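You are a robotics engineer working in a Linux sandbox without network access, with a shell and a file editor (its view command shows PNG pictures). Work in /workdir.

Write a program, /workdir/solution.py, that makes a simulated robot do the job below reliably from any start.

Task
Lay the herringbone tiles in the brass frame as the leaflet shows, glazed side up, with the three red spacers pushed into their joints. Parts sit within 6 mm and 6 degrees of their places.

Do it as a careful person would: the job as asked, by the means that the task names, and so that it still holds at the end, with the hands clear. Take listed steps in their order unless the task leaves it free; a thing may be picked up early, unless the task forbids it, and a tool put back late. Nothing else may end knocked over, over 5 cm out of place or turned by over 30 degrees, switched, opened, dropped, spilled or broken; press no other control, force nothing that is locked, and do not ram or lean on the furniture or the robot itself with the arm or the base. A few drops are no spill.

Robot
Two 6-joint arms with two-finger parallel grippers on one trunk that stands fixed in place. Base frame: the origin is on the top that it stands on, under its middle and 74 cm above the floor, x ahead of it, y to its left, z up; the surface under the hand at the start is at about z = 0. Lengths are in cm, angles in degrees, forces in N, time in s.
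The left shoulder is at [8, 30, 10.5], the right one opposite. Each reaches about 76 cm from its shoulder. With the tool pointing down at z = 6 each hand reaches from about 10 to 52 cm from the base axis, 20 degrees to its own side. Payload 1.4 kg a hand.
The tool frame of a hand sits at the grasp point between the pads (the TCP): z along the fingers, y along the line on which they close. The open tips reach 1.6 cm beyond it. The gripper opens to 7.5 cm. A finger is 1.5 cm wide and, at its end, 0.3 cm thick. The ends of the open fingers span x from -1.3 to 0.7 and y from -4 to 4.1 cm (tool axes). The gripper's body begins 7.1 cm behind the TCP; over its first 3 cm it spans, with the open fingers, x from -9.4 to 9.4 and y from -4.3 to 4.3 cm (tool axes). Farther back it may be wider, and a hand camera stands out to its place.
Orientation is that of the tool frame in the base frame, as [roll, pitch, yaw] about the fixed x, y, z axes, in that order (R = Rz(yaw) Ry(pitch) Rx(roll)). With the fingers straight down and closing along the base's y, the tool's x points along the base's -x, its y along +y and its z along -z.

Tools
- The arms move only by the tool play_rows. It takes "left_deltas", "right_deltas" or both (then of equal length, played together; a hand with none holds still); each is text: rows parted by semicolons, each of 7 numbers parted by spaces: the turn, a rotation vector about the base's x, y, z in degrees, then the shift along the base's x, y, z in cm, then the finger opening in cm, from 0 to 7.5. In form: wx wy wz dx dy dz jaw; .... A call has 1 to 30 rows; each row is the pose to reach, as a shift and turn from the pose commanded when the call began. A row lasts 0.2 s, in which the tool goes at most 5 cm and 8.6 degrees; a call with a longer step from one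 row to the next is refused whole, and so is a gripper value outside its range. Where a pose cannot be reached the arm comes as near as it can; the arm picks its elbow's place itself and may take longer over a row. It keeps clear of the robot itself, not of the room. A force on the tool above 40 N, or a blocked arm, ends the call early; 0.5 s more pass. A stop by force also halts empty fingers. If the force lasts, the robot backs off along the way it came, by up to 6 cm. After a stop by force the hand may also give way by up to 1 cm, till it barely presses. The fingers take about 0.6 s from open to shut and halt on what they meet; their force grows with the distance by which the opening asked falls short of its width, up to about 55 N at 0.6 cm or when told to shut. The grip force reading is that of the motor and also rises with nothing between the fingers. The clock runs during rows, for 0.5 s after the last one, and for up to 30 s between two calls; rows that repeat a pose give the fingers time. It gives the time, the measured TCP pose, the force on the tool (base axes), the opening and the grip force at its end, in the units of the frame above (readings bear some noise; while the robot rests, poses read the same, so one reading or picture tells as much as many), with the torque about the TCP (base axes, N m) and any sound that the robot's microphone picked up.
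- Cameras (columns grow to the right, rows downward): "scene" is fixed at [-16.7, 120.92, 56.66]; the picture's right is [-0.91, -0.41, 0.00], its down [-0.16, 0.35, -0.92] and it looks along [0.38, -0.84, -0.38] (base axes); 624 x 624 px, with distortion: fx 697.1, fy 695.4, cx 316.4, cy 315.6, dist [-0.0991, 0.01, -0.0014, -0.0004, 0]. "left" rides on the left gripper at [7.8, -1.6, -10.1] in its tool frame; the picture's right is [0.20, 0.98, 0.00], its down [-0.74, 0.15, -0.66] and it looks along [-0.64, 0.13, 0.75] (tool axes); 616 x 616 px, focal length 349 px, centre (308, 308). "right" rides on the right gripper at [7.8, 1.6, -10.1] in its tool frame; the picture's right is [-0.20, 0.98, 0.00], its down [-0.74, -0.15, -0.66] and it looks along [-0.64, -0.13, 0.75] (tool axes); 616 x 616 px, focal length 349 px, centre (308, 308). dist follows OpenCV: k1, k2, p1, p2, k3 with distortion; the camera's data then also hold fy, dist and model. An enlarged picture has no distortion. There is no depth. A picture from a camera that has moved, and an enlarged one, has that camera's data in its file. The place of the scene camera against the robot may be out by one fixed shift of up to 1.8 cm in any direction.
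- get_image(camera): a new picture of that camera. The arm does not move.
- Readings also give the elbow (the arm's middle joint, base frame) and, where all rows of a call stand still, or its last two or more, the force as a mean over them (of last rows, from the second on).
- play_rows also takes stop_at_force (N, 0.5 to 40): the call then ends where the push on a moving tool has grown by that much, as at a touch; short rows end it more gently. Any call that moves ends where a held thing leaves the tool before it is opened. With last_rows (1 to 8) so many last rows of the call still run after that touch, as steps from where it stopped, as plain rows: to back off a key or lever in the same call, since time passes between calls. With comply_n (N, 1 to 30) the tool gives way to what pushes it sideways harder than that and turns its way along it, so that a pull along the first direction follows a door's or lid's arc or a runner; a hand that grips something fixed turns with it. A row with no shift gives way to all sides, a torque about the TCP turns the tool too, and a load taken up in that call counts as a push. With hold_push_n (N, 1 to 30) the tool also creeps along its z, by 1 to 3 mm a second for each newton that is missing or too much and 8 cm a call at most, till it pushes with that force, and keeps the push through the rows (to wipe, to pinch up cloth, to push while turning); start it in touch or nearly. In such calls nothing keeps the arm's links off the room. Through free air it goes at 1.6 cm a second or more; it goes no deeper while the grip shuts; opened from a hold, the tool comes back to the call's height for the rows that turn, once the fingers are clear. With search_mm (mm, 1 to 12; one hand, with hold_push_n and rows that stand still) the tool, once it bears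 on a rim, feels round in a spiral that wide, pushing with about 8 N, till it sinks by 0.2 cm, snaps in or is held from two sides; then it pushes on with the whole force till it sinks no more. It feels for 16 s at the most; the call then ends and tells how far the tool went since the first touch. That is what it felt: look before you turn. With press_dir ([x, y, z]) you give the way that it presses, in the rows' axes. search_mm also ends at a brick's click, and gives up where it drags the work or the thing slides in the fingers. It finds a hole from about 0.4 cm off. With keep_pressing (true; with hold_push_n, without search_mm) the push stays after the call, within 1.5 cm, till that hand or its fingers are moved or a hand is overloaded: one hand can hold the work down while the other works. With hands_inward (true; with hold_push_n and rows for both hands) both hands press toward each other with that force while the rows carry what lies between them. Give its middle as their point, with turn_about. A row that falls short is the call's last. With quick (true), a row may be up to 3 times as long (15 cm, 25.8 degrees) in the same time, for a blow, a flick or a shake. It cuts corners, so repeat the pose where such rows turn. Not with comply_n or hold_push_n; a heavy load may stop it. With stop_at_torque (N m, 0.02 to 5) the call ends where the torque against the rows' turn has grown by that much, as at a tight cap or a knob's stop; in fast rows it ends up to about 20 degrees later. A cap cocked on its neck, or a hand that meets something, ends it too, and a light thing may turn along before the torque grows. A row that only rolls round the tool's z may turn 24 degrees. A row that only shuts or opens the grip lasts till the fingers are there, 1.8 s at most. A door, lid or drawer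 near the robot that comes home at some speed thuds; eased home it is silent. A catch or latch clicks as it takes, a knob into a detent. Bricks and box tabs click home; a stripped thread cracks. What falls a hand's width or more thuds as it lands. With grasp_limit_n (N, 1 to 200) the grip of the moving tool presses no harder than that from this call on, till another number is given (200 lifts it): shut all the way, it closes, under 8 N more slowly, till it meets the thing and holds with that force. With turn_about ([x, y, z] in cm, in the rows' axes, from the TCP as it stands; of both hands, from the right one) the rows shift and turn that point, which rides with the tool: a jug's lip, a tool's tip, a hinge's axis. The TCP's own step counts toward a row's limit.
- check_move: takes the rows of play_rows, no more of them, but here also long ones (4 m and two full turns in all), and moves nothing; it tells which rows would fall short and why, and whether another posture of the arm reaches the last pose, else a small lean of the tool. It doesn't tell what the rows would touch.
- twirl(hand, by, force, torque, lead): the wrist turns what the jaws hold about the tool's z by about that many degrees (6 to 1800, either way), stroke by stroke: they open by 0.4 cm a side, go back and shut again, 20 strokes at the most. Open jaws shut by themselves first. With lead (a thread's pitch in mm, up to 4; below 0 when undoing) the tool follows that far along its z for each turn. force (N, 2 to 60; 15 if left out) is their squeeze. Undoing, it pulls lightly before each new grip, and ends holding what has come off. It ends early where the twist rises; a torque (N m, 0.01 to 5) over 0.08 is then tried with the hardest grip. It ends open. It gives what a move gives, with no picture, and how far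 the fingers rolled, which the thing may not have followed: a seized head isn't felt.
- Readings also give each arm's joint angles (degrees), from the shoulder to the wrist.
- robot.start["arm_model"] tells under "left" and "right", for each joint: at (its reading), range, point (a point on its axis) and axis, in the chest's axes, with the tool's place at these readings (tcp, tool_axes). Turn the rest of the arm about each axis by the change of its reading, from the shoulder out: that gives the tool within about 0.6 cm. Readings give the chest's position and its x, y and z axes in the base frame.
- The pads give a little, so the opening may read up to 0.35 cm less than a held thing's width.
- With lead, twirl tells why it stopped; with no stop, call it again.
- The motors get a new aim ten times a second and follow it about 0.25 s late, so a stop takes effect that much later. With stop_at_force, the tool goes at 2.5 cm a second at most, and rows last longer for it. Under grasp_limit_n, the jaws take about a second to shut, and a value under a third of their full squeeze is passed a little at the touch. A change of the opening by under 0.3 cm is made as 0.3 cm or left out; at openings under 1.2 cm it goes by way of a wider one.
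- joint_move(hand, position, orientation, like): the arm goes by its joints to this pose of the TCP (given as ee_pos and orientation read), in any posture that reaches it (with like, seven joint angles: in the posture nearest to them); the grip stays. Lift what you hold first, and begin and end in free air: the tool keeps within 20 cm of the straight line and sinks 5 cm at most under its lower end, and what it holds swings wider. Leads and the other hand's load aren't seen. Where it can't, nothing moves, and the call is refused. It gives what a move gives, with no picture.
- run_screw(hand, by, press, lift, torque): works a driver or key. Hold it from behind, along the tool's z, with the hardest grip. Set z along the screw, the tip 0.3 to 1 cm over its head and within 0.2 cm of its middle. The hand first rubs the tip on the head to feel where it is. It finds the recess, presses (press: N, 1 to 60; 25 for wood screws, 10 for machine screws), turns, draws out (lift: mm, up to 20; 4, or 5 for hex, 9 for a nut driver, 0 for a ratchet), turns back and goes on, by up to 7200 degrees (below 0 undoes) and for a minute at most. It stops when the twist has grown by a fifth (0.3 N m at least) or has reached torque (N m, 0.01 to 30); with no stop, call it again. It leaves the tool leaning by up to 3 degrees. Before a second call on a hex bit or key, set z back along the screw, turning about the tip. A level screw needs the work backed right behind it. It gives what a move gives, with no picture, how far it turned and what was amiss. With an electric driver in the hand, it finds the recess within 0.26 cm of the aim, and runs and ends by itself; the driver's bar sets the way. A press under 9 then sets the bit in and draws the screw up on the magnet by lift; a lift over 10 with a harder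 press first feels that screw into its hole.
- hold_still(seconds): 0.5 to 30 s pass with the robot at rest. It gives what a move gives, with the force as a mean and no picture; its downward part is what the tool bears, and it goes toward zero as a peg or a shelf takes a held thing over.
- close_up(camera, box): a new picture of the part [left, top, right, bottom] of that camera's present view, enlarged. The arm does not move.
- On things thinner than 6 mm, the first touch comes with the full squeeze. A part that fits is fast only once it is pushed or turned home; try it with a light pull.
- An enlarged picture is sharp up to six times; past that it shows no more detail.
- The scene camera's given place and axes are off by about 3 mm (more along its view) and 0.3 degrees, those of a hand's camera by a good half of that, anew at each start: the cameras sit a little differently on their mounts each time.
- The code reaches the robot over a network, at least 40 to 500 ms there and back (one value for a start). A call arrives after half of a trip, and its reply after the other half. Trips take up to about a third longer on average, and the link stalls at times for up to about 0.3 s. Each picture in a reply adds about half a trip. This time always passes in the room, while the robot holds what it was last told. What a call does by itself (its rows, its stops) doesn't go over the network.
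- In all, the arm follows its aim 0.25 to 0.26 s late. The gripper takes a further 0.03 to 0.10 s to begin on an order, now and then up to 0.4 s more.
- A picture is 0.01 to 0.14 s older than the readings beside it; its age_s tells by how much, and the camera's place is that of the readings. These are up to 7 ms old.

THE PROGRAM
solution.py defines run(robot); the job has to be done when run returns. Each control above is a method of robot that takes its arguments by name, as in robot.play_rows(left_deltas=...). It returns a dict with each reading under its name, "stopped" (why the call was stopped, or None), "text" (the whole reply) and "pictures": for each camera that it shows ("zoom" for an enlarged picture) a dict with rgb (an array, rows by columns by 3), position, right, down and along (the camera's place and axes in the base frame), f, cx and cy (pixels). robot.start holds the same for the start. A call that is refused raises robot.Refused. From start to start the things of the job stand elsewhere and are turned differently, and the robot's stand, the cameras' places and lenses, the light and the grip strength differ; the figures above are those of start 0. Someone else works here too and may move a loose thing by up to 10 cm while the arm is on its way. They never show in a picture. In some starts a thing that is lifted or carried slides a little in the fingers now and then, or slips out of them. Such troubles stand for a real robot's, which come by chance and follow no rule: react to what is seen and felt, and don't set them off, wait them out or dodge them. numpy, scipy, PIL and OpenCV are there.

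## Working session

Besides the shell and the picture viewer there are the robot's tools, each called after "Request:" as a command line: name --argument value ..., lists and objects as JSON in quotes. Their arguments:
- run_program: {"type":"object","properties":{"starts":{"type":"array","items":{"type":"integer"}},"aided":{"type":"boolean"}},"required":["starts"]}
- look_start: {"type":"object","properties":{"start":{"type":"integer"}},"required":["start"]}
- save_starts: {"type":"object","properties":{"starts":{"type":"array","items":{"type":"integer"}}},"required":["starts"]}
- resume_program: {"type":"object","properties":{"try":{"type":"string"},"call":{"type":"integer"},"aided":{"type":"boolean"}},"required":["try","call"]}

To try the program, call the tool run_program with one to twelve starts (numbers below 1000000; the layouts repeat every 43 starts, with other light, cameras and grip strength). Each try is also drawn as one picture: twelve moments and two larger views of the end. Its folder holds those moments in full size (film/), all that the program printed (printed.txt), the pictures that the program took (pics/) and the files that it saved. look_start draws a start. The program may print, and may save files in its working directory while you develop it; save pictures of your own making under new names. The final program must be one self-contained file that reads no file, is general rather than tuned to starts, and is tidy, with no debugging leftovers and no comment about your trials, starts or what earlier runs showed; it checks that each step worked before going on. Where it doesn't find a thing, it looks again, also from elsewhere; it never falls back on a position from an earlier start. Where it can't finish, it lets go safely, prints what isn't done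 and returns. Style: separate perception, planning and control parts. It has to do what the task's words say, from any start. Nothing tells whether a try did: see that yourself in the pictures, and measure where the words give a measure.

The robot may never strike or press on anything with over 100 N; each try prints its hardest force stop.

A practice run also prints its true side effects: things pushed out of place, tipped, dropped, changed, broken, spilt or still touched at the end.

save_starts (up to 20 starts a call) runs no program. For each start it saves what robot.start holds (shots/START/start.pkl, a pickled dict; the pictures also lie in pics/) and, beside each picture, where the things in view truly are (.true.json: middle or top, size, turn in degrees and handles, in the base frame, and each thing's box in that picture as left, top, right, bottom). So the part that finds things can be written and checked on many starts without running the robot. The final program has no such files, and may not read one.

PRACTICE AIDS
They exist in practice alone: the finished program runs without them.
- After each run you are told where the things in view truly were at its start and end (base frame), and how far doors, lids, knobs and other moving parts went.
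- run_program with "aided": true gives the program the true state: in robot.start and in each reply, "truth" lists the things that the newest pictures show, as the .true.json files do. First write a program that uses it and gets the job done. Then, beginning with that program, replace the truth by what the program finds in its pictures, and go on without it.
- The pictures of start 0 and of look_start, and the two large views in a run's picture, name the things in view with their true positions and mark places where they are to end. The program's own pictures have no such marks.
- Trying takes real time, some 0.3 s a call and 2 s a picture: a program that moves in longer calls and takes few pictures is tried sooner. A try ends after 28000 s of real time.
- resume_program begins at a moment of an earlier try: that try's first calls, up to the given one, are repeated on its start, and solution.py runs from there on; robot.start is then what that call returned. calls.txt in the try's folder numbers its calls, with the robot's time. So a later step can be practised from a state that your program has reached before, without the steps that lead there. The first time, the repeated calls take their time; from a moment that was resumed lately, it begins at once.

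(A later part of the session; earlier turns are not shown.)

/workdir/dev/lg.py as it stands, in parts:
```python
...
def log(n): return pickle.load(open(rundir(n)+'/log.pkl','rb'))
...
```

```bash
cd /workdir; cat src/p8_control.py; cat src/pa_job.py
```

```text
# ======================================================================================
# Control
# ======================================================================================

class Setback(Exception):
    """A step that didn't work out; the job looks again and plans anew."""


def call(robot, control, **arguments):
    try:
        return getattr(robot, control)(**arguments)
    except robot.Refused as refusal:
        raise Setback(f"{control} was refused ({refusal})") from refusal


class Arm:
    """One arm. Poses given to it are true ones; it steers by the difference from its readings.

    The soft joints trail the command. That lag is made up for only as far as friction explains
    it, so that an arm that has met something doesn't wind up against it.
    """
    ROW_SHIFT, ROW_TURN, MOST_ROWS = 3.6, 7.0, 24
    FRICTION_SHIFT, FRICTION_TURN = 0.6, 1.0
    # How much each joint gives to a torque, in relation to the first.
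    COMPLIANCE = np.array([1, 1, 1, 2.5, 7, 7])

    def __init__(self, robot, side, world):
        self.robot, self.side, self.world = robot, side, world
        self.optics = Optics(side)
        self.jaw, self.held, self.hold, self.parked = WIDE_OPEN, None, None, False
        self.residual, self.way_back = np.zeros(6), None
        self.read(robot.start)
        self.command = self.reading

    def read(self, reply):
        turn = Rotation.from_euler("xyz", reply[f"{self.side}_orientation"], degrees=True).as_matrix()
        self.reading = Pose(reply[f"{self.side}_ee_pos"], turn)
        self.q = joint_angles(self.side, self.reading)
        self.gap = reply[f"{self.side}_finger_gap"]
        self.force = np.array(reply[f"{self.side}_wrist_force"])

    @property
    def calibration(self):
        return self.world.belief.calibration[self.side]

    @property
    def tool(self):
        """The true pose of the tool, as the readings and the last picture tell it."""
        return self.calibration.true_pose(self.q).nudged(self.residual)

    def seen_at(self, tool):
        self.residual = self.calibration.true_pose(self.q).step_to(tool)

    @property
    def lag(self):
        return self.reading.step_to(self.command)

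    @property
    def softness(self):
        """How the hand gives to a push from below here, in relation to a middling reach."""
        reach = norm((self.reading.p - shoulder(self.side))[:2]) / 34
        return max(reach, np.clip(reach + 0.25, 0.7, 1)) ** 2

    @property
    def give(self):
        """The step that the tool makes when a force from straight below lifts it by 1 cm."""
        moved = tool_pose(self.side, self.q + 0.1 * np.eye(6))
        levers = moved.apply([UP * TIP])[:, 0, 2] - self.reading.apply(UP * TIP)[2]
        step = (self.COMPLIANCE * levers) @ [self.reading.step_to(moved[joint]) for joint in range(6)]
        return step / step[2]

    @property
    def windup(self):
        """The part of the lag that doesn't come from pressing straight down."""
        return self.lag - self.give * self.lag[2]

    @property
    def friction_lag(self):
        lag = self.lag.reshape(2, 3)
        most = np.array([self.FRICTION_SHIFT, self.FRICTION_TURN])
        return (unit(lag) * np.minimum(norm(lag), most)[:, None]).ravel()

    def play(self, commands, jaw=None, **options):
        """Plays a row for each commanded pose; it is a setback if the robot stops early."""
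        self.jaw, self.parked = self.jaw if jaw is None else jaw, False
        steps = [self.command.step_to(command) for command in commands]
        rows = "; ".join(" ".join(f"{value:.3f}" for value in (*step[3:], *step[:3], self.jaw)) for step in steps)
        reply = call(self.robot, "play_rows", **{f"{self.side}_deltas": rows}, **options)
        self.read(reply)
        stopped = reply["stopped"] or next((key for key in reply if "out of reach" in key), None)
        self.command = self.reading if stopped else commands[-1]
        if stopped:
            self.world.guard_stops += "robot's body" in f"{stopped} {reply.get(stopped)}"
            raise Setback(f"the {self.side} arm stopped ({stopped})")

    def follow(self, way, jaw=None, pace=1.0):
        """Goes along joint readings through free air, setting off and arriving gently."""
        way = np.vstack([joint_angles(self.side, self.command), way])
        poses = tool_pose(self.side, way)
        lengths = [max(norm(step[:3]) / self.ROW_SHIFT, norm(step[3:]) / self.ROW_TURN, 1e-6)
                   for step in (poses[k].step_to(poses[k + 1]) for k in range(len(way) - 1))]
        marks = np.r_[0, np.cumsum(lengths)] / pace
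        speeds = np.ones(int(np.ceil(marks[-1] + 1.0)))
        speeds[[0, -1]] = 0.5
        times = np.cumsum(speeds) / speeds.sum() * marks[-1]
        postures = np.stack([np.interp(times, marks, joint) for joint in way.T], 1)
        for part in np.array_split(postures, -(-len(postures) // self.MOST_ROWS)):
            self.play(list(tool_pose(self.side, part)), jaw)
            if norm(self.lag[:3]) > 2.5:
                raise Setback(f"the {self.side} arm is held up on its way")
        self.command = self.reading.nudged(self.friction_lag)

    def reading_for(self, target):
        return tool_pose(self.side, self.calibration.angles_for(target.nudged(-self.residual)))

    def ramp(self, step, count, jaw=None):
        """Moves the command by a step in some rows, and waits a row for the tool."""
        shares = np.r_[np.linspace(0, 1, min(int(count) + 1, self.MOST_ROWS) + 1)[1:], 1]
        self.play([self.command.nudged(share * step) for share in shares], jaw)

    def glide(self, target, jaw=None, pace=1.0):
        """Goes straight to a pose."""
        step = self.command.step_to(self.reading_for(target).nudged(self.friction_lag))
        self.ramp(step, max(norm(step[:3]) / 1.5, norm(step[3:]) / 5) / pace, jaw)

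    def error(self, target):
        """How far the fingertips are from where a pose has them, and the turn that is missing."""
        step = self.tool.step_to(target)
        return target.apply(UP * TIP) - self.tool.apply(UP * TIP), step[3:]

    def settle(self, target, tolerance=0.05, tries=4):
        """Works against the joints' friction till the tool is at a pose."""
        for _ in range(tries):
            shift, turn = self.error(target)
            if norm(shift) < tolerance and norm(turn) < 8 * tolerance:
                break
            self.glide(target)

    def set_jaw(self, jaw, **options):
        self.play([self.command], jaw, **options)

    def push(self, step):
        """Moves the command slowly by a step, whatever the tool does."""
        self.ramp(step, max(norm(step[:3]) / 0.6, norm(step[3:]) / 3))

    def ease_off(self):
        """Takes back the part of the command that only presses on something."""
        if norm(self.lag[:3]) > 0.45:
            self.push(-self.lag * (1 - 0.2 / norm(self.lag[:3])))


class Rig:
    """The robot as a whole: moves that keep clear of things, and pictures that go into the map."""
    TRAVEL_OPENING = 2.0

    def __init__(self, robot, world):
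        self.robot, self.world = robot, world
        self.arms = {side: Arm(robot, side, world) for side in SIGN}
        self.aim = None

    @property
    def angles(self):
        return {side: arm.q for side, arm in self.arms.items()}

    def room(self, side, without=()):
        return Room(side, self.world, without)

    def rooms(self, without=()):
        return {side: self.room(side, without) for side in SIGN}

    def travel(self, arm, target, jaw=None):
        """Takes an arm to a pose in free air, with the other one out of the way."""
        self.aim = (arm.side, target)
        self.park(self.arms[OTHER[arm.side]])
        self.move(arm, target, jaw)

    def hover(self, arm, pose, opening):
        """Takes an arm over a pose, with the fingers wide open for a good view if there is room."""
        spare = self.room(arm.side).clearance(pose.shifted(UP * np.array([[HOVER], [HOVER - 1.5]])), WIDE_OPEN)
        self.travel(arm, pose.raised(HOVER), WIDE_OPEN if spare.min() > 0.8 else opening)

    def way_to(self, arm, target, other_angles=None):
        load = np.vstack([box.corners for box in arm.held.boxes()]) if arm.held else None
        room = Room(arm.side, self.world, other_angles=other_angles)
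        return room.route(arm.q, target, round(arm.gap, 1) if arm.held else self.TRAVEL_OPENING, load)

    def move(self, arm, target, jaw=None):
        """Goes to a pose with the fingers close together; where there is no way, it backs out."""
        way = self.way_to(arm, target, self.angles[OTHER[arm.side]])
        back, arm.way_back = arm.way_back, None
        if arm.jaw > self.TRAVEL_OPENING:
            arm.set_jaw(self.TRAVEL_OPENING)
        if way is None:
            if back is not None and not arm.held:
                arm.follow(back)
            raise Setback(f"no clear way for the {arm.side} arm")
        arm.way_back = np.vstack([way[::-1], arm.q])
        if np.abs(way[-1] - arm.q).max() > 12:
            arm.residual = np.zeros(6)
        arm.follow(way, pace=0.75 if arm.held else 1.0)
        if jaw is not None:
            arm.set_jaw(jaw)

    def park(self, arm):
        if not arm.parked:
            self.move(arm, arm.calibration.true_pose(park_angles(arm.side)))
            arm.parked = True

    def picture(self, arm):
        data = call(self.robot, "get_image", camera=arm.side)["pictures"][arm.side]
        return Picture(data, arm.optics, self.angles, arm.gap)

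    def enlarged(self, arm, camera, point, half):
        """An enlarged picture of the surroundings, half cm each way, of a point."""
        centre, depth = camera.project(point)
        size = 2 * camera.centre.mean()
        reach = np.clip(half * camera.f / depth, size / 12, size / 3)
        centre = np.clip(centre, reach, size - reach)
        box = [int(value) for value in (*(centre - reach), *(centre + reach))]
        data = call(self.robot, "close_up", camera=arm.side, box=box)["pictures"]["zoom"]
        return Picture(data, arm.optics, self.angles, arm.gap)

    def look(self, arm, picture=None):
        """Takes a picture into the map; gives its view and the things seen in it."""
        view, seen = self.world.digest(picture or self.picture(arm), arm.held)
        arm.seen_at(view.tool)
        return view, seen

# ======================================================================================
# The job
# ======================================================================================

# Azimuth, radius, height, yaw, lean and finger opening of the survey's viewpoints.
SURVEY = [(0, 29, 16, 0, 0, WIDE_OPEN), (-20, 24, 22, -30, 20, 0.3), (-40, 24, 22, -30, 20, 0.3),
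          (-80, 14, 19, 30, 20, 0.3), (-100, 10, 16, -30, 20, 0.3), (-30, 12, 13, 0, 0, 0.3),
          (0, 14, 19, 30, 20, WIDE_OPEN), (20, 24, 22, 0, 20, WIDE_OPEN), (40, 18, 22, 0, 20, WIDE_OPEN),
          (*PARK, 0.3)]


class Scout:
    """Looking: the first survey, a closer look at a thing, and the search for missing ones."""

    def __init__(self, rig, hands):
        self.rig, self.hands, self.world = rig, hands, rig.world
        self.surveys = 0

    def survey(self):
        """Maps the table from a round of viewpoints; a later round looks from a little aside."""
        def visit(arm, stop):
            with suppress(Setback):
                arm.follow(sweep(arm.side, arm.q, joint_angles(arm.side, polar_pose(arm.side, *stop[:5]))), stop[5])

        aside = np.array([8, 0, 1, 12, 0, 0]) * (0, 1, -1)[self.surveys % 3]
        stops = [SURVEY[0]] + [stop + aside for stop in SURVEY[1:-1]] + [SURVEY[-1]]
        if not self.surveys:
            for stop in (stops[0], stops[-1]):
                visit(self.rig.arms["right"], stop)
        self.surveys += 1
        pictures = []
        for arm in self.rig.arms.values():
            for stop in stops:
                visit(arm, stop)
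                pictures.append(self.rig.picture(arm))
            arm.optics.calibrate(pictures[-len(stops):])
            arm.parked = True
        if not self.world.survey(pictures):
            raise Setback("the brass frame doesn't show")

    def go_to_view(self, points, eyes):
        """Takes an arm to where it sees some points, away from the camera places in eyes."""
        favourite = next((side for side, arm in self.rig.arms.items() if not arm.parked), None)
        for side, pose in itertools.islice(viewpoints(self.rig.rooms(), points, eyes, favourite), 4):
            arm = self.rig.arms[side]
            if self.rig.way_to(arm, pose) is not None:
                eyes.append((pose @ arm.optics.mount).p)
                self.rig.travel(arm, pose, WIDE_OPEN)
                return arm
        return None

    def look_at(self, thing):
        """Measures a thing from up to a few viewpoints; it leaves the map if that fails."""
        eyes = []
        while len(eyes) < 3 and thing in self.world.things:
            points = (thing.pose.apply(thing.face(0)) if isinstance(thing, Tile)
                      else thing.middle + grid(*[[-1.3, 1.3]] * 3))
            arm = self.go_to_view(points, eyes)
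            if arm is None:
                break
            if self.hands.inspect(arm, thing):
                return
            if isinstance(thing, Tile):
                self.world.disturb(thing)
        if thing in self.world.things:
            self.world.lose(thing, thing.middle)
            if eyes and isinstance(thing, Spacer) and not heights(self.world.board, thing.middle):
                self.world.decoys.append(thing.middle)
        raise Setback(f"the {thing} doesn't show where it was")

    def check(self, arm, thing):
        """Measures a thing, if possible from where an arm is."""
        if not self.hands.inspect(arm, thing):
            self.look_at(thing)

    def approach(self, arm, thing, touch, opening):
        """Takes an arm over a thing and measures it, from aside if need be; tells whether it ends there."""
        before = thing.pose
        self.rig.hover(arm, before @ touch, opening)
        if self.hands.inspect(arm, thing):
            return True
        self.look_at(thing)
        if norm(thing.pose.p - before.p) > 1.0:
            return False
        self.rig.hover(arm, before @ touch, opening)
        self.rig.look(arm)
        return thing in self.world.things

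    def search(self, reach=np.inf):
        """Looks at one more part of the table, near the last loss; tells whether one was left."""
        world = self.world
        world.unseen &= world.bench.distance(TABLE_CELLS) < 0
        for box in world.fixtures + ROBOT_BOXES:
            world.unseen &= box.distance(TABLE_CELLS) > 1.5
        start = world.middle if world.lost_at is None else world.lost_at
        left = np.flatnonzero(world.unseen & (norm((TABLE_CELLS - start)[:, :2]) < reach))
        if not len(left):
            return False
        cells = TABLE_CELLS[left]
        around = norm(cells[:, None] - cells) < 7
        chosen = around[np.argmin(norm(cells - start) - 0.7 * around.sum(1))]
        world.unseen[left[chosen]] = False
        if arm := self.go_to_view(cells[chosen], []):
            self.rig.look(arm)
        note("search", cells[chosen].mean(0), arm and arm.side, world.unseen.sum())  #DEV
        return True

    def review(self, things, points):
        """Looks over some points anew, and measures the things that are taken to lie there."""
        eyes, unseen = [], list(things)
        while len(eyes) < 2 and (arm := self.go_to_view(points, eyes)):
            seen = self.rig.look(arm)[1]
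            unseen = [thing for thing in unseen if thing not in seen
                      or (isinstance(thing, Spacer) and not (self.hands.inspect(arm, thing) and thing.turn_known))]
            if not unseen:
                break
        for thing in unseen:
            self.look_at(thing)


class Job:
    """Decides from the map what is to be done next, till the panel is complete."""
    MOST_STEPS, MOST_SETBACKS, MOST_IDLE_MOVES, MOST_SURVEYS, MOST_SEARCHES, MOST_NUDGES = 300, 45, 36, 3, 3, 5
    # The cost of a transfer from which on it is better to slide the tile to a handier place first.
    AWKWARD = 18

    def __init__(self, robot):
        self.world = World()
        self.rig = Rig(robot, self.world)
        self.hands = Hands(self.rig)
        self.scout = Scout(self.rig, self.hands)
        self.panel = Panel(self.world)
        self.nudges, self.attempts, self.dead_ends = Counter(), Counter(), []
        self.searches, self.reviewed, self.unsure, self.trouble = 1, False, False, None
        self.fewest_empty, self.idle_moves = np.inf, 0

    def run(self):
        setbacks = 0
        for _ in range(self.MOST_STEPS):
            self.rig.aim = None
            try:
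                if not self.step():
                    break
            except Setback as setback:
                note("SETBACK", setback)  #DEV
                self.trouble, self.reviewed, setbacks = setback, False, setbacks + 1
                self.world.failures += [self.rig.aim] if self.rig.aim else []
                self.recover()
                if setbacks > self.MOST_SETBACKS:
                    break
        self.stand_clear()
        print(self.report())

    def step(self):
        """Does the next thing that the panel needs; tells whether there was anything to do."""
        world, panel = self.world, self.panel
        if not world.surveyed:
            if self.scout.surveys >= self.MOST_SURVEYS:
                return False
            self.scout.survey()
            return True
        panel.take_stock()
        places, reviewed, self.reviewed = panel.empty(SLOTS + JUNCTIONS), self.reviewed, False
        if len(places) < self.fewest_empty:
            self.fewest_empty, self.idle_moves = len(places), 0
        if self.idle_moves > self.MOST_IDLE_MOVES:
            self.trouble = "the parts are being moved about without progress"
            return False
        if holding := [arm for arm in self.rig.arms.values() if arm.held]:
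            self.put_away(holding[0])
        elif too_few(world.things) and world.lost_at is not None and self.scout.search(reach=15):
            pass
        elif self.unsure or not (places or reviewed):
            self.unsure = False
            self.nudges.clear()
            self.scout.review([thing for thing in world.things if thing not in self.loose()],
                              np.array([panel.nominal(slot).p for slot in SLOTS]))
            self.reviewed = True
        elif nudge := self.next_nudge(places):
            self.nudge(*nudge)
        else:
            return bool(places) and self.fill(places[0])
        return True

    def recover(self):
        """Gets the hands off the table after a setback, and notes what has left their grip."""
        for arm in [arm for arm in self.rig.arms.values() if not arm.parked]:
            with suppress(Setback):
                arm.ease_off()
            with suppress(Setback):
                if arm.held:
                    arm.set_jaw(0.0)
                if arm.held and not self.hands.fits(arm.gap, arm.held, arm.hold):
                    self.hands.abandon(arm)
            with suppress(Setback):
                if arm.tool.p[2] < 7:
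                    self.hands.withdraw(arm)

    def stand_clear(self):
        """Empties the hands and takes them away from the work."""
        for arm in self.rig.arms.values():
            with suppress(Setback):
                if arm.held:
                    self.put_away(arm)
            with suppress(Setback):
                if arm.held:
                    self.hands.lower_and_leave(arm)
        for arm in self.rig.arms.values():
            with suppress(Setback):
                self.rig.park(arm)

    def report(self):
        if not self.world.surveyed:
            return "Not done: the brass frame wasn't found, so nothing is laid."
        self.panel.take_stock()
        gaps = [f"the {place.colour if isinstance(place, Slot) else 'spacer'}{' tile' * isinstance(place, Slot)}"
                f" at row {place.row}, column {place.column}" for place in self.panel.empty(SLOTS + JUNCTIONS)]
        if not gaps:
            return "Done: the ten tiles are laid and the three spacers are in their joints."
        return f"Not done: {'; '.join(gaps)}. Last trouble: {self.trouble}."

    def next_nudge(self, places):
        """A tile that lies crooked, has just missed its place or is in the next part's way; and its place."""
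        panel = self.panel
        wanted = [(tile, tile.slot) for tile in self.world.tiles
                  if tile.slot and panel.empty(SLOTS) and panel.misfit(tile, tile.slot) > 0.27]
        for place in places[:1]:
            wanted += [(tile, place) for tile in self.world.tiles
                       if not tile.slot and panel.near(tile, place, 2.0, 15) and panel.misfit(tile, place) > 0.15]
            wanted += [(tile, tile.slot) for tile in panel.hindrances(place)]
        return next(((tile, slot) for tile, slot in wanted if self.nudges[slot] < self.MOST_NUDGES), None)

    def nudge(self, tile, slot):
        self.nudges[slot] += 1
        goal = self.panel.goal_like(slot, tile.pose)
        target = tile.pose.nudged(tile.pose.step_to(goal) * [1, 1, 0, 0, 0, 1])
        slide = plan_slide(self.rig.rooms([tile]), tile, [target], [0.0])
        note("NUDGE", tile, self.panel.offset(tile, slot), tile.pose.step_to(goal), slide and slide.cost)  #DEV
        if slide:
            self.slide(tile, slide, lambda: self.panel.goal(slot), fine=True)
            self.world.failures += [self.rig.aim] * (self.nudges[slot] > 1)
        note("nudged", self.panel.offset(tile, slot))  #DEV

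    def slide(self, tile, slide, goal, fine):
        """Carries out a slide, unless a last look shows that the tile has been moved."""
        arm, before = self.rig.arms[slide.side], tile.pose
        self.idle_moves += 1
        if not self.scout.approach(arm, tile, slide.touch, slide.opening) or norm(tile.pose.p - before.p) > 1.0:
            return
        aim = self.rig.aim
        if slide.opening == SLIDE_OPENING:
            self.hands.slide(arm, tile, slide.touch, goal, fine)
        else:
            self.hands.drag(arm, tile, slide.touch, slide.opening, slide.target.p - before.p)
        self.scout.check(arm, tile)
        note("slid", tile.pose.p - before.p, "of", slide.target.p - before.p, "turn", wrap(tile.pose.yaw - before.yaw, 90))  #DEV
        moved = norm(tile.aligned(before).apply(tile.face()) - before.apply(tile.face())).max()
        if moved < 0.4 * norm(slide.target.p - before.p):
            self.world.failures.append(aim)

    def loose(self):
        return [thing for thing in self.world.things if not (thing.slot if isinstance(thing, Tile) else thing.junction)]

    def place_for(self, thing):
        """The first empty place that a thing would suit."""
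        places = [slot for slot in SLOTS if thing.like(slot)] if isinstance(thing, Tile) else JUNCTIONS
        return (self.panel.empty(places) or places)[0]

    def fill(self, place):
        """Makes one move towards filling a place, clearing the frame of stray things first."""
        suited = [thing for thing in self.loose() if self.place_for(thing) == place]
        strays = [thing for thing in self.loose() if self.panel.over_frame(thing)]
        straight_in = len(strays) == 1 and self.attempts[place] < 2 and not too_few(self.world.things)
        moves = ([(stray, stray in suited and straight_in)
                  for stray in sorted(strays, key=lambda thing: -thing.middle[2])]
                 or [(thing, True) for thing in sorted(suited, key=self.effort)])
        if not moves and not self.scout.search():
            self.trouble = f"not found: {', '.join(too_few(self.world.things))}"
            self.world.unseen[:], self.world.decoys = True, []
            self.searches += 1
        elif moves and not any(self.advance(*move) for move in moves):
            self.nudges.clear()
            self.panel.put_off[place] += 1
            self.scout.look_at(moves[0][0])
            raise Setback(f"there is no way to take the {moves[0][0]}")
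        return self.searches <= self.MOST_SEARCHES

    def effort(self, thing):
        """How hard it looks to bring a thing to its place."""
        doubt = 9 / thing.sightings + 10 * len(self.resting_on(thing))
        if isinstance(thing, Spacer) and not thing.measured:
            return doubt + 8 + norm(thing.middle - self.world.middle) / 10
        plan = self.plan(thing, True)
        return doubt + (plan.cost if plan else 40)

    def resting_on(self, thing):
        """The loose things that lie on a tile or lean on it."""
        if isinstance(thing, Spacer):
            return []
        column = Box(thing.pose @ Pose([0, 0, 0.5]), thing.half + [0, 0, 1.05])
        gaps = {other: column.distance(other.pose.apply(other.hull)).min()
                for other in self.loose() if other is not thing}
        return [other for other, gap in gaps.items()
                if (gap < 0.15 and other.pose.p[2] > thing.pose.p[2] + 0.25 if isinstance(other, Tile)
                    else gap < (0.15 if other.measured else 0.6))]

    def plan(self, thing, final, inertia=1):
        goals = self.panel.goals(self.place_for(thing))
        return plan_transfer(self.world, self.rig.rooms([thing]), thing, Stance(self.rig.angles, inertia), goals, final)

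    def advance(self, thing, final, helped=()):
        """Makes one move of a thing, or of another one that hinders it; tells whether there was one."""
        def make_way(others):
            return any(self.advance(other, False, (*helped, thing)) for other in others if other not in helped)

        if isinstance(thing, Spacer) and not thing.measured:
            self.scout.look_at(thing)
            return True
        if (burdens := self.resting_on(thing)) and (make_way(burdens) or self.fetch(thing)):
            return True
        if plan := self.plan(thing, final):
            if plan.cost < self.AWKWARD or not self.fetch(thing):
                self.transfer(thing, plan, final)
            return True
        distances = {other: norm(other.middle - thing.middle)
                     for other in self.loose() if other not in [thing, *burdens]}
        near = [other for other in sorted(distances, key=distances.get) if distances[other] < 14 and len(helped) < 2]
        return self.fetch(thing) or make_way(near)

    def fetch(self, thing):
        """Slides a tile to where it is easier to take; tells whether there was a way to."""
        if isinstance(thing, Spacer):
            return False
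        self.dead_ends.append(thing.pose)
        if slide := plan_fetch(self.rig.rooms([thing]), thing, self.dead_ends):
            note("FETCH", thing, thing.pose.p, slide.target.p, slide.opening, slide.cost, (thing.pose @ slide.touch).R[:, 2])  #DEV
            self.slide(thing, slide, lambda: Pose(slide.target.p, thing.pose.R), fine=False)
        return bool(slide)

    def transfer(self, thing, plan, final):
        """Takes a thing up, after a last look from above it, and carries out the plan for it."""
        for inertia in (1, 3, 12, 40):
            arm, burdens = self.rig.arms[plan.hold.side], self.resting_on(thing)
            if not self.scout.approach(arm, thing, plan.hold.grasp, plan.hold.opening):
                return
            self.panel.take_stock()
            if thing not in self.loose():
                return
            if len(self.resting_on(thing)) > len(burdens) or not (plan := self.plan(thing, final, inertia)):
                return
            note("plan", thing, thing.pose.p, round(thing.pose.tilt), plan.hold.side, plan.hold[2:], plan.final, plan.target.p, round(plan.cost, 1))  #DEV
            shift, turn = arm.error((thing.pose @ plan.hold.grasp).raised(HOVER))
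            if plan.hold.side == arm.side and norm(shift) < 2.5 and norm(turn) < 16:
                break
        else:
            raise Setback(f"the {thing} couldn't be approached")
        place, in_frame = self.place_for(thing), self.panel.over_frame(thing)
        self.idle_moves += 1
        if self.idle_moves > 5 and not plan.final:
            self.world.failures.append(self.rig.aim)
        self.hands.pick(arm, thing, plan.hold)
        self.unsure = plan.final or in_frame
        if plan.final:
            self.attempts[place] += 1
            fit = self.hands.lay if isinstance(thing, Tile) else self.hands.insert
            fit(arm, plan.target, lambda: self.panel.goal_like(place, plan.target))
            del self.nudges[place]
        else:
            self.hands.set_aside(arm, plan.target)
        self.scout.check(arm, thing)
        self.panel.take_stock()
        self.unsure &= thing in self.loose()
        note("PLACED" if plan.final else "STAGED", thing, self.panel.offset(thing, place) if plan.final else (thing.pose.p, thing.pose.tilt))  #DEV

    def put_away(self, arm):
        """Sets down a thing that is still in the hand after a setback."""
        thing = arm.held
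        self.hands.look_holding(arm)
        holds = [arm.hold._replace(grasp=thing.pose.inverse) if arm.hold.opening == ROUGH_OPENING
                 else present_hold(arm.side, thing, arm.hold.opening)]
        plan = staged_transfer(self.world, self.rig.rooms(), thing, holds, self.panel.goals(self.place_for(thing)))
        if plan:
            self.hands.set_aside(arm, plan.target)
        else:
            self.hands.lower_and_leave(arm)
        self.scout.check(arm, thing)
        note("PUT AWAY", thing, thing.pose.p, thing.pose.tilt)  #DEV


def run(robot):
    Job(robot).run()
```

```bash
cd /workdir/dev; OMP_NUM_THREADS=1 python - <<'E'
from lg import *
st,L=log('/workdir/runs/034_start1305')
for k in range(892,904):
    n,kw,r=L[k]
    if 'truth' in r:
        for t in r['truth']:
            if 'spacer' in str(t.get('name','')) and abs(t['centre'][0]-35.5)<2: print(k,n,r.get('left_ee_pos'),{a:b for a,b in t.items() if a not in('box','name','size')})
E
cd ..; grep -n "class Spacer" -A45 src/p3_shapes.py | head -90; grep -n "def spacer_holds" -B2 -A45 src/p7_transfers.py; grep -n "^TIP\|TIP =\|TIP," src/*.py | head
```

```text
892 play_rows [36.27, 39.49, 7.57] {'centre': [35.8, 39.5, 1.4], 'yaw': -89.0, 'tilt': 0, 'foot_top_z': [0.0, 2.8]}
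893 get_image None {'centre': [35.8, 39.5, 1.4], 'yaw': -89.0, 'tilt': 0, 'foot_top_z': [0.0, 2.8]}
894 close_up None {'centre': [35.8, 39.5, 1.4], 'yaw': -89.0, 'tilt': 0, 'foot_top_z': [0.0, 2.8]}
895 play_rows [36.14, 39.68, 5.23] {'centre': [35.8, 39.5, 1.4], 'yaw': -89.0, 'tilt': 0, 'foot_top_z': [0.0, 2.8]}
896 play_rows [35.98, 39.45, 4.72] {'centre': [35.8, 39.5, 1.4], 'yaw': -89.0, 'tilt': 0, 'foot_top_z': [0.0, 2.8]}
897 play_rows [35.89, 39.46, 4.9] {'centre': [35.8, 39.5, 1.4], 'yaw': -89.0, 'tilt': 0, 'foot_top_z': [0.0, 2.8]}
898 play_rows [36.32, 39.53, 3.44] {'centre': [35.8, 39.5, 1.4], 'yaw': -89.0, 'tilt': 0, 'foot_top_z': [0.0, 2.8]}
899 play_rows [36.08, 39.46, 3.02] {'centre': [35.5, 39.5, 1.4], 'yaw': -89.0, 'tilt': 14, 'foot_top_z': [-0.3, 3.1]}
900 play_rows [35.98, 39.45, 3.04] {'centre': [35.4, 39.5, 1.4], 'yaw': -89.0, 'tilt': 16, 'foot_top_z': [-0.4, 3.1]}
901 play_rows [35.98, 39.44, 3.09] {'centre': [35.4, 39.5, 1.4], 'yaw': -89.0, 'tilt': 16, 'foot_top_z': [-0.4, 3.1]}
902 play_rows [36.08, 39.45, 3.09] {'centre': [35.5, 39.5, 1.4], 'yaw': -89.0, 'tilt': 14, 'foot_top_z': [-0.3, 3.1]}
903 play_rows [36.39, 39.65, 3.62] {'centre': [36.5, 39.9, 1.4], 'yaw': -101.0, 'tilt': 13, 'foot_top_z': [-0.3, 3.1]}
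10:class Spacer:
11-    """A spacer; its pose lies under the middle of the flange, z up the knob, x along the T's stem."""
12-    KNOB, HEIGHT, FLANGE, BLADE = 0.8, 2.0, 1.4, 0.8
13-    GOOD_FIT, FAIR_FIT = 0.045, 0.1
14-    MIDDLE = np.array([0.0, 0.0, 0.7])
15-    BODY = [np.vstack([ring(FLANGE, 0), ring(FLANGE, 0.2), ring(KNOB, 0.4)]),
16-            np.vstack([ring(KNOB, 0), ring(KNOB, HEIGHT - 0.1), ring(KNOB - 0.1, HEIGHT)]),
17-            np.vstack([grid([-0.12, 0.12], [-0.9, 0.9], [0, -0.45]), grid([-0.05, 0.05], [-0.8, 0.8], [-BLADE])]),
18-            np.vstack([grid([0, 0.9], [-0.12, 0.12], [0, -0.45]), grid([0, 0.8], [-0.05, 0.05], [-BLADE])])]
19-    MARK = [grid([-0.125, 0.125], [-0.55, 0.55], [HEIGHT]), grid([0, 0.58], [-0.125, 0.125], [HEIGHT])]
20-
21-    def __init__(self, pose):
22-        self.pose = pose
23-        self.measured, self.turn_known = False, False
24-        self.sightings, self.weight, self.junction = 0, 0.0, None
25-
26-    def __str__(self):
27-        return "spacer"
28-
29-    @property
30-    def middle(self):
31-        return self.pose.apply(self.MIDDLE)
32-
33-    @property
34-    def hull(self):
35-        return np.vstack(self.BODY)
36-
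37-    def sighted(self, middle, weight):
38-        """Takes a rough sighting into the mean of such, unless the pose has been measured."""
39-        self.sightings += 1
40-        if not self.measured:
41-            self.weight = 0.7 * self.weight + weight
42-            self.pose = self.pose.shifted((middle - self.middle) * weight / self.weight)
43-
44-    def boxes(self, pose=None, margin=0.0):
45-        pose = pose or self.pose
46-        if not self.measured:
47-            return [Box(pose.raised(self.MIDDLE[2]), np.full(3, 1.6 + margin))]
48-        return [Box(pose @ Pose([0, 0, z]), np.array(half) + margin) for z, half in
49-                ((0.12, (1.3, 1.3, 0.15)), (1.0, (0.75, 0.75, 1.0)), (-0.4, (0.8, 0.8, 0.4)))]
50-
51-
52-def outline(mask, strength, unknown, count):
53-    """Points on a mask's border, set on the steepest fall of strength, away from unknown pixels."""
54-    contours = cv2.findContours(mask.astype(np.uint8), cv2.RETR_EXTERNAL, cv2.CHAIN_APPROX_NONE)[0]
55-    points = np.vstack([contour[:, 0] for contour in contours]) + 0.5
--
86:class SpacerSight:
87-    """The red outline and the white T of a spacer in an enlarged picture."""
88-
89-    def __init__(self, picture, camera, middle, unknown):
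90-        self.camera, self.unknown = camera, unknown
91-        centre, depth = camera.project(middle)
92-        self.scale = camera.f / depth
93-        parts = [(norm(blob - centre).min(), blob) for blob in
94-                 blobs(picture.colours["red"] & ~unknown, 0.5 * self.scale ** 2)]
95-        nearest = min((distance for distance, _ in parts), default=np.inf)
96-        self.shown = nearest < 2.0 * self.scale
97-        if not self.shown:
98-            return
99-        pixels = np.vstack([blob for distance, blob in parts if distance < nearest + 0.7 * self.scale])
100-        self.centre = pixels.mean(0)
101-        self.mask = np.zeros(unknown.shape, bool)
102-        self.mask[tuple(pixels.astype(int).T[::-1])] = True
103-        mark = self.find_mark(picture)
104-        self.unknown = unknown | (grow(mark, int(0.33 * self.scale)) & ~self.mask)
105-        self.rim = outline(self.mask | grow(mark, 3), picture.redness, self.unknown, 160)
106-        self.mark = outline(mark, picture.rgb[..., 1], unknown, 50) if mark.any() else np.zeros((0, 2))
107-        self.shown = len(self.rim) > 30
108-
109-    def find_mark(self, picture):
110-        """The pale strokes on the red; the knob's top turns greyish where it is seen at a slant."""
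111-        green, size = np.log(picture.rgb[..., 1] + 8), 2 * int(0.24 * self.scale) + 1
112-        contrast = cv2.morphologyEx(green, cv2.MORPH_TOPHAT, cv2.getStructuringElement(cv2.MORPH_ELLIPSE, (size, size)))
113-        pinkness = picture.redness / (picture.rgb[..., 1] + 8)
114-        near = grow(self.mask, int(0.5 * self.scale)) & ~self.mask & ~self.unknown
115-        best = (0.25, np.zeros(near.shape, bool))
116-        for blob in blobs(near & (contrast > 0.2), 0.06 * self.scale ** 2):
117-            mark = np.zeros(near.shape, bool)
118-            mark[tuple(blob.astype(int).T[::-1])] = True
119-            mark &= green > np.percentile(green[mark], 80) - np.percentile(contrast[mark], 80) / 2
120-            around, tone = grow(mark, 4) & ~grow(mark, 2) & ~self.unknown, np.median(pinkness[mark])
121-            if around.any() and tone > -0.2 and (pinkness[around] > tone + 0.08).mean() > 0.75:
122-                best = max(best, (self.mask[around].mean(), mark), key=lambda rated: rated[0])
123-        return best[1]
124-
125-    def refine(self, pose, rounds, use_mark=True, sure=(1.5, 60.0)):
126-        """Fits a pose to the sight; sure tells how far, in cm and degrees, it may be from the start."""
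127-        start, prior = pose, np.diag(np.repeat(sure, 3) ** -2.0)
128-        sets = [(Spacer.BODY, self.rim)] + [(Spacer.MARK, self.mark)] * (use_mark and len(self.mark) > 0)
src/p1_geometry.py:168:TIP = 1.6
src/p1_geometry.py:171:FINGER = np.array([(TIP, -0.45, 0.65, 0.25), (0.0, -1.4, 0.7, 0.55), (-2.0, -3.2, 0.75, 1.25),
src/p2_pictures.py:6:TIP_MARKS = np.array([[0.6, -3.89, 1.4], [0.6, 3.89, 1.4]])
src/p6_clearance.py:30:    for z in (TIP, 1.3, 1.0, 0.6, 0.1, -0.6, -1.4, -2.4, -3.6, -5.0, -6.6):
```

```bash
cd /workdir; grep -n "Spacer\|spacer" src/p7_transfers.py | head -40; sed -n 1,140p src/p7_transfers.py
```

```text
9:# A spacer whose knob can't be taken is gripped anyhow, with the fingers this wide to begin with.
33:def spacer_grasps():
34:    """Grasps across a spacer's knob, as low as the flange allows, with their leans and costs."""
36:    finger = gripper_probes("left", 2 * Spacer.KNOB)[0]
42:        places.append(UP * max(1.15, 0.55 - near[norm(near[:, :2]) < Spacer.FLANGE + 0.1, 2].min()) - pad)
85:    kind = (*tile_grasps(thing.long), TILE_OPENINGS) if isinstance(thing, Tile) else (*spacer_grasps(), SPACER_OPENINGS)
89:def rough_holds(rooms, spacer, stance):
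90:    """Ways to take a spacer across its middle, however it lies; their lean is from the vertical."""
94:    bottom = spacer.pose.apply(spacer.hull)[:, 2].min()
95:    places = spacer.middle - turns @ [0, 0, TIP - 0.8]
97:    grasps, costs = spacer.pose.inverse @ Pose(places, turns), 16 + np.abs(lean) / 30 + np.abs(roll) / 5
99:            for hold in clear_holds(room, spacer.pose, grasps, lean, costs, [ROUGH_OPENING], stance)]
149:    A spacer that is let go at under about 50 degrees rights itself; else it has to be laid down.
163:def toppled(spacer, pose):
164:    """The pose in which a spacer comes to rest when it is let go on the table."""
165:    points, down = spacer.hull - Spacer.MIDDLE, unit(-pose.R[2] - [0.05, 0, 0])
170:    return set_down(spacer, pose.p * [1, 1, 0], rotation(unit(np.cross(down, -UP)) * angle_between(down, -UP)) @ pose.R)
236:    if isinstance(thing, Spacer):
449:        for spacer in self.world.spacers:
450:            stands = spacer.measured and spacer.pose.tilt < 8 and spacer.pose.p[2] < LAID_TOP + 0.35
451:            spacer.junction = next((junction for junction in JUNCTIONS
452:                                    if stands and self.near(spacer, junction, self.SHIFT, self.TURN)), None)
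456:        taken = [tile.slot for tile in self.world.tiles] + [spacer.junction for spacer in self.world.spacers]

# ======================================================================================
# Planning: grasps and transfers
# ======================================================================================

GRIP_DEPTH = 0.55
TILE_OPENINGS, TILE_RELEASE = (6.4, 5.8, 5.35), 5.35
SPACER_OPENINGS, SPACER_RELEASE = (3.4, 2.6), 3.2
# A spacer whose knob can't be taken is gripped anyhow, with the fingers this wide to begin with.
ROUGH_OPENING = 4.6

# A grasp is the tool's pose in the thing's axes; lean is its angle from square to the thing.
Hold = namedtuple("Hold", "side grasp lean opening cost")
# The target is the thing's pose as it is let go; final tells whether that is at its goal.
Transfer = namedtuple("Transfer", "hold target final cost")
# The arms' present angles, and what it costs to go elsewhere for a hold.
Stance = namedtuple("Stance", "angles inertia")


@lru_cache
def tile_grasps(long):
    """Grasps across a tile's width, with their leans and costs."""
    yaw, lean, offset = grid([0, 180] if long else [0, 90, 180, 270], [0, 8, 16, 24, 32, 40, -10, -22],
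                             [0, -1.5, 1.5, -2.8, 2.8] if long else [0, -0.9, 0.9]).T
    turns = hand_turn(yaw, lean)
    corners = Pose(R=turns).apply(grid(FINGER[0, 1:3], [0], [TIP]))
    places = about_z(yaw)[:, :, 0] * offset[:, None] - corners.mean(1)
    places[:, 2] = -GRIP_DEPTH - np.abs(lean) / 400 - corners[:, :, 2].min(1)
    return Pose(places, turns), lean, np.where(lean < 0, -lean / 12, (lean / 20) ** 2) + np.abs(offset) * 0.9


@lru_cache
def spacer_grasps():
    """Grasps across a spacer's knob, as low as the flange allows, with their leans and costs."""
    leans = np.array([0, 15, 30, 42, 56, 68, 78, 90, 104, -15, -30, -45, -60, -70, -80, -92, -104])
    finger = gripper_probes("left", 2 * Spacer.KNOB)[0]
    places = []
    for lean in leans:
        turn = hand_turn(0.0, lean)
        pad = turn @ [0.1, 0, TIP - (0.5 if abs(lean) < 50 else 0.35)]
        near = finger @ turn.T - pad
        places.append(UP * max(1.15, 0.55 - near[norm(near[:, :2]) < Spacer.FLANGE + 0.1, 2].min()) - pad)
    yaw, k = grid(np.arange(0, 360, 10), np.arange(len(leans))).T
    lean = leans[k.astype(int)]
    grasps = Pose(R=about_z(yaw)) @ Pose(np.array(places)[k.astype(int)], hand_turn(0.0, lean))
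    return grasps, lean, np.abs(lean) / 30 + (lean < -50)


def strain(room, poses):
    """A cost for tool poses near the joints' ends or the robot's body, or that have let a step down before."""
    hovers, q = poses.raised(HOVER), room.calibration.angles_for(poses)
    margin = np.minimum(joint_margin(q), room.margin(hovers))
    cost = (np.maximum(16 - margin, 0) ** 2 / 80 + room.bad_record(hovers)
            + room.wariness * np.maximum(2 - guard_room(room.side, q, TILE_RELEASE), 0))
    return np.where(margin > LEAST_JOINT_MARGIN, cost, np.inf)


def drawn_back(tools, distance):
    """Tool poses on the way down to some; that way lies in the plane between the fingers."""
    closing = tools.R[..., 1]
    return tools.shifted(distance * unit(UP - closing * closing[..., 2:]))


def clear_holds(room, pose, grasps, leans, costs, openings, stance):
    """Those of some grasps that an arm can take on a thing at a pose."""
    tools, holds = pose @ grasps, []
    costs = costs + strain(room, tools) + np.abs(tools.R[:, 2, 1])
    if stance:
        away = np.abs(room.calibration.angles_for(tools.raised(HOVER)) - stance.angles[room.side]).max(1)
        costs = costs + np.minimum(away, 14) / 14 + (stance.inertia - 1) * (away > 14)
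    left = np.flatnonzero(np.isfinite(costs) & (tools.R[:, 2, 2] < -0.55))
    for rank, opening in enumerate(openings):
        if not len(left):
            break
        way = [drawn_back(tools[left], distance) for distance in (0, 1.0, 2.2)] + [tools[left].raised(HOVER)]
        spare = np.min([room.clearance(poses, opening) for poses in way], 0)
        holds += [Hold(room.side, grasps[k], leans[k], opening, costs[k] + 0.7 * rank + 3 * max(0.15 - room_left, 0))
                  for k, room_left in zip(left, spare) if room_left >= 0]
        left = left[spare < 0]
    return holds


def find_holds(rooms, thing, pose, stance=None):
    """The ways to take a thing that lies at a pose; given a stance, near ones cost less."""
    kind = (*tile_grasps(thing.long), TILE_OPENINGS) if isinstance(thing, Tile) else (*spacer_grasps(), SPACER_OPENINGS)
    return [hold for room in rooms.values() for hold in clear_holds(room, pose, *kind, stance)]


def rough_holds(rooms, spacer, stance):
    """Ways to take a spacer across its middle, however it lies; their lean is from the vertical."""
    yaw, lean, roll = grid(np.arange(0, 360, 15), [0, 12, 22, 30, 37, 43, -15], [0, -11, 11, -22, 22]).T
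    turns = hand_turn(yaw, lean) @ about_x(roll)
    tips = Pose(R=turns).apply(grid(FINGER[0, 1:3], np.array([-0.5, 0.5]) * (ROUGH_OPENING + 2 * FINGER[0, 3]), [TIP]))
    bottom = spacer.pose.apply(spacer.hull)[:, 2].min()
    places = spacer.middle - turns @ [0, 0, TIP - 0.8]
    places[:, 2] = max(bottom, 0) + 0.35 - np.abs(roll) / 200 - tips[:, :, 2].min(1)
    grasps, costs = spacer.pose.inverse @ Pose(places, turns), 16 + np.abs(lean) / 30 + np.abs(roll) / 5
    return [hold for room in rooms.values()
            for hold in clear_holds(room, spacer.pose, grasps, lean, costs, [ROUGH_OPENING], stance)]


def release_pose(room, thing, grasp, goal, most_drop=1.15):
    """The lowest pose of a thing above its goal at which the fingers can open, or None.

    A finger that brushes a neighbour as it opens would shove the tile aside, so it keeps well above.
    """
    drops, opening, spare = ((np.arange(0.04, most_drop, 0.04), TILE_RELEASE + 0.3, 0.18) if isinstance(thing, Tile)
                             else (np.zeros(1), SPACER_RELEASE, -0.02))
    tools = (goal @ grasp).shifted(drops[:, None] * UP)
    free = np.flatnonzero(room.clearance(tools, opening) >= spare)
    if len(free) and room.column_clearance(tools[free[0]], opening) >= -0.02:
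        return goal.raised(drops[free[0]])
    return None


def direct_transfer(rooms, thing, holds, goals):
    """The best way to take a thing straight to one of its goal's equivalent poses, or None."""
    options = []
    for side, room in rooms.items():
        own = [hold for hold in holds if hold.side == side and -32 < hold.lean < 26 and hold.opening != ROUGH_OPENING]
        for goal in goals if own else []:
            strains = strain(room, goal @ Pose.stack([hold.grasp for hold in own]))
            options += [(hold.cost + extra, hold, goal) for hold, extra in zip(own, strains) if np.isfinite(extra)]
    for cost, hold, goal in sorted(options, key=lambda option: option[0])[:60]:
        if target := release_pose(rooms[hold.side], thing, hold.grasp, goal):
            return Transfer(hold, target, True, cost)
    return None


def free_spots(world, thing):
    """Places on the bare table, and how much room there is around each."""
    spots = grid(np.arange(6, 52, 2.0), np.arange(-60, 61, 2.0), [0.5])
    room = np.min([box.distance(spots) for box in world.obstacles([thing]) + ROBOT_BOXES], 0)
    room = np.minimum(room, -world.bench.distance(spots) - 5)
    return spots[room > 2.8] * [1, 1, 0], room[room > 2.8]


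def footprint_room(room, thing, pose):
    """The distance from a thing at a pose to the bench's edge and other things, save what it lies on."""
    points = pose.apply(thing.hull)
```

```bash
cd /workdir; for r in 033 034; do for d in runs/${r}_start*; do grep -h "pick: again\|pick: shut" $d/notes.txt | awk -v d=$d '{print d, $0}'; done; done | awk '{g=$NF; if (g<3.5) print}' | cut -c1-140 | awk '{g=$NF; if (g>1.7 || /again/) print}'; echo; for r in 030 031 033 034; do cat runs/${r}_start*/notes.txt 2>/dev/null | grep -c "pick: shut"; done
```

```text
runs/033_start501 [748 p186] pick: shut [-0.06 -0.06  0.03] [ 0.07 -0.34 -0.07] 2.59
runs/033_start501 [754 p186] pick: again [ 0.23  0.11 -0.41] [-0.12 -0.03 -0.12] 1.43
runs/034_start1305 [922 p262] pick: shut [0.01 0.09 0.09] [ 0.28 -0.09  0.21] 2.63
runs/034_start1305 [926 p262] pick: again [-0.27 -0.12 -0.5 ] [-0.07  0.16  0.16] 1.46
runs/034_start1305 [1091 p309] pick: shut [ 0.15  0.05 -0.03] [-0.11 -0.22 -0.16] 2.52
runs/034_start1305 [1157 p325] pick: shut [-0.02  0.01 -0.06] [ 0.04 -0.19  0.08] 2.54
runs/034_start1305 [1163 p325] pick: again [ 0.15  0.51 -0.04] [ 0.08  0.01 -0.08] 1.44
runs/034_start1621 [758 p204] pick: shut [-0.11 -0.15 -0.18] [-0.25  0.1  -0.04] 2.57
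runs/034_start1621 [764 p204] pick: again [-0.12  0.26 -0.87] [ 0.1  -0.16  0.24] 1.4
runs/034_start1621 [845 p226] pick: shut [-0.02  0.04  0.02] [ 0.27  0.19 -0.06] 2.65
runs/034_start1621 [850 p226] pick: again [ 0.18  0.24 -0.4 ] [-0.1  -0.19  0.36] 1.44
runs/034_start1621 [930 p246] pick: shut [-0.01  0.04 -0.07] [0.2  0.02 0.09] 2.65
runs/034_start1621 [934 p246] pick: again [-0.11  0.17 -0.44] [-0.19  0.16 -0.24] 1.44

0
0
98
103
```

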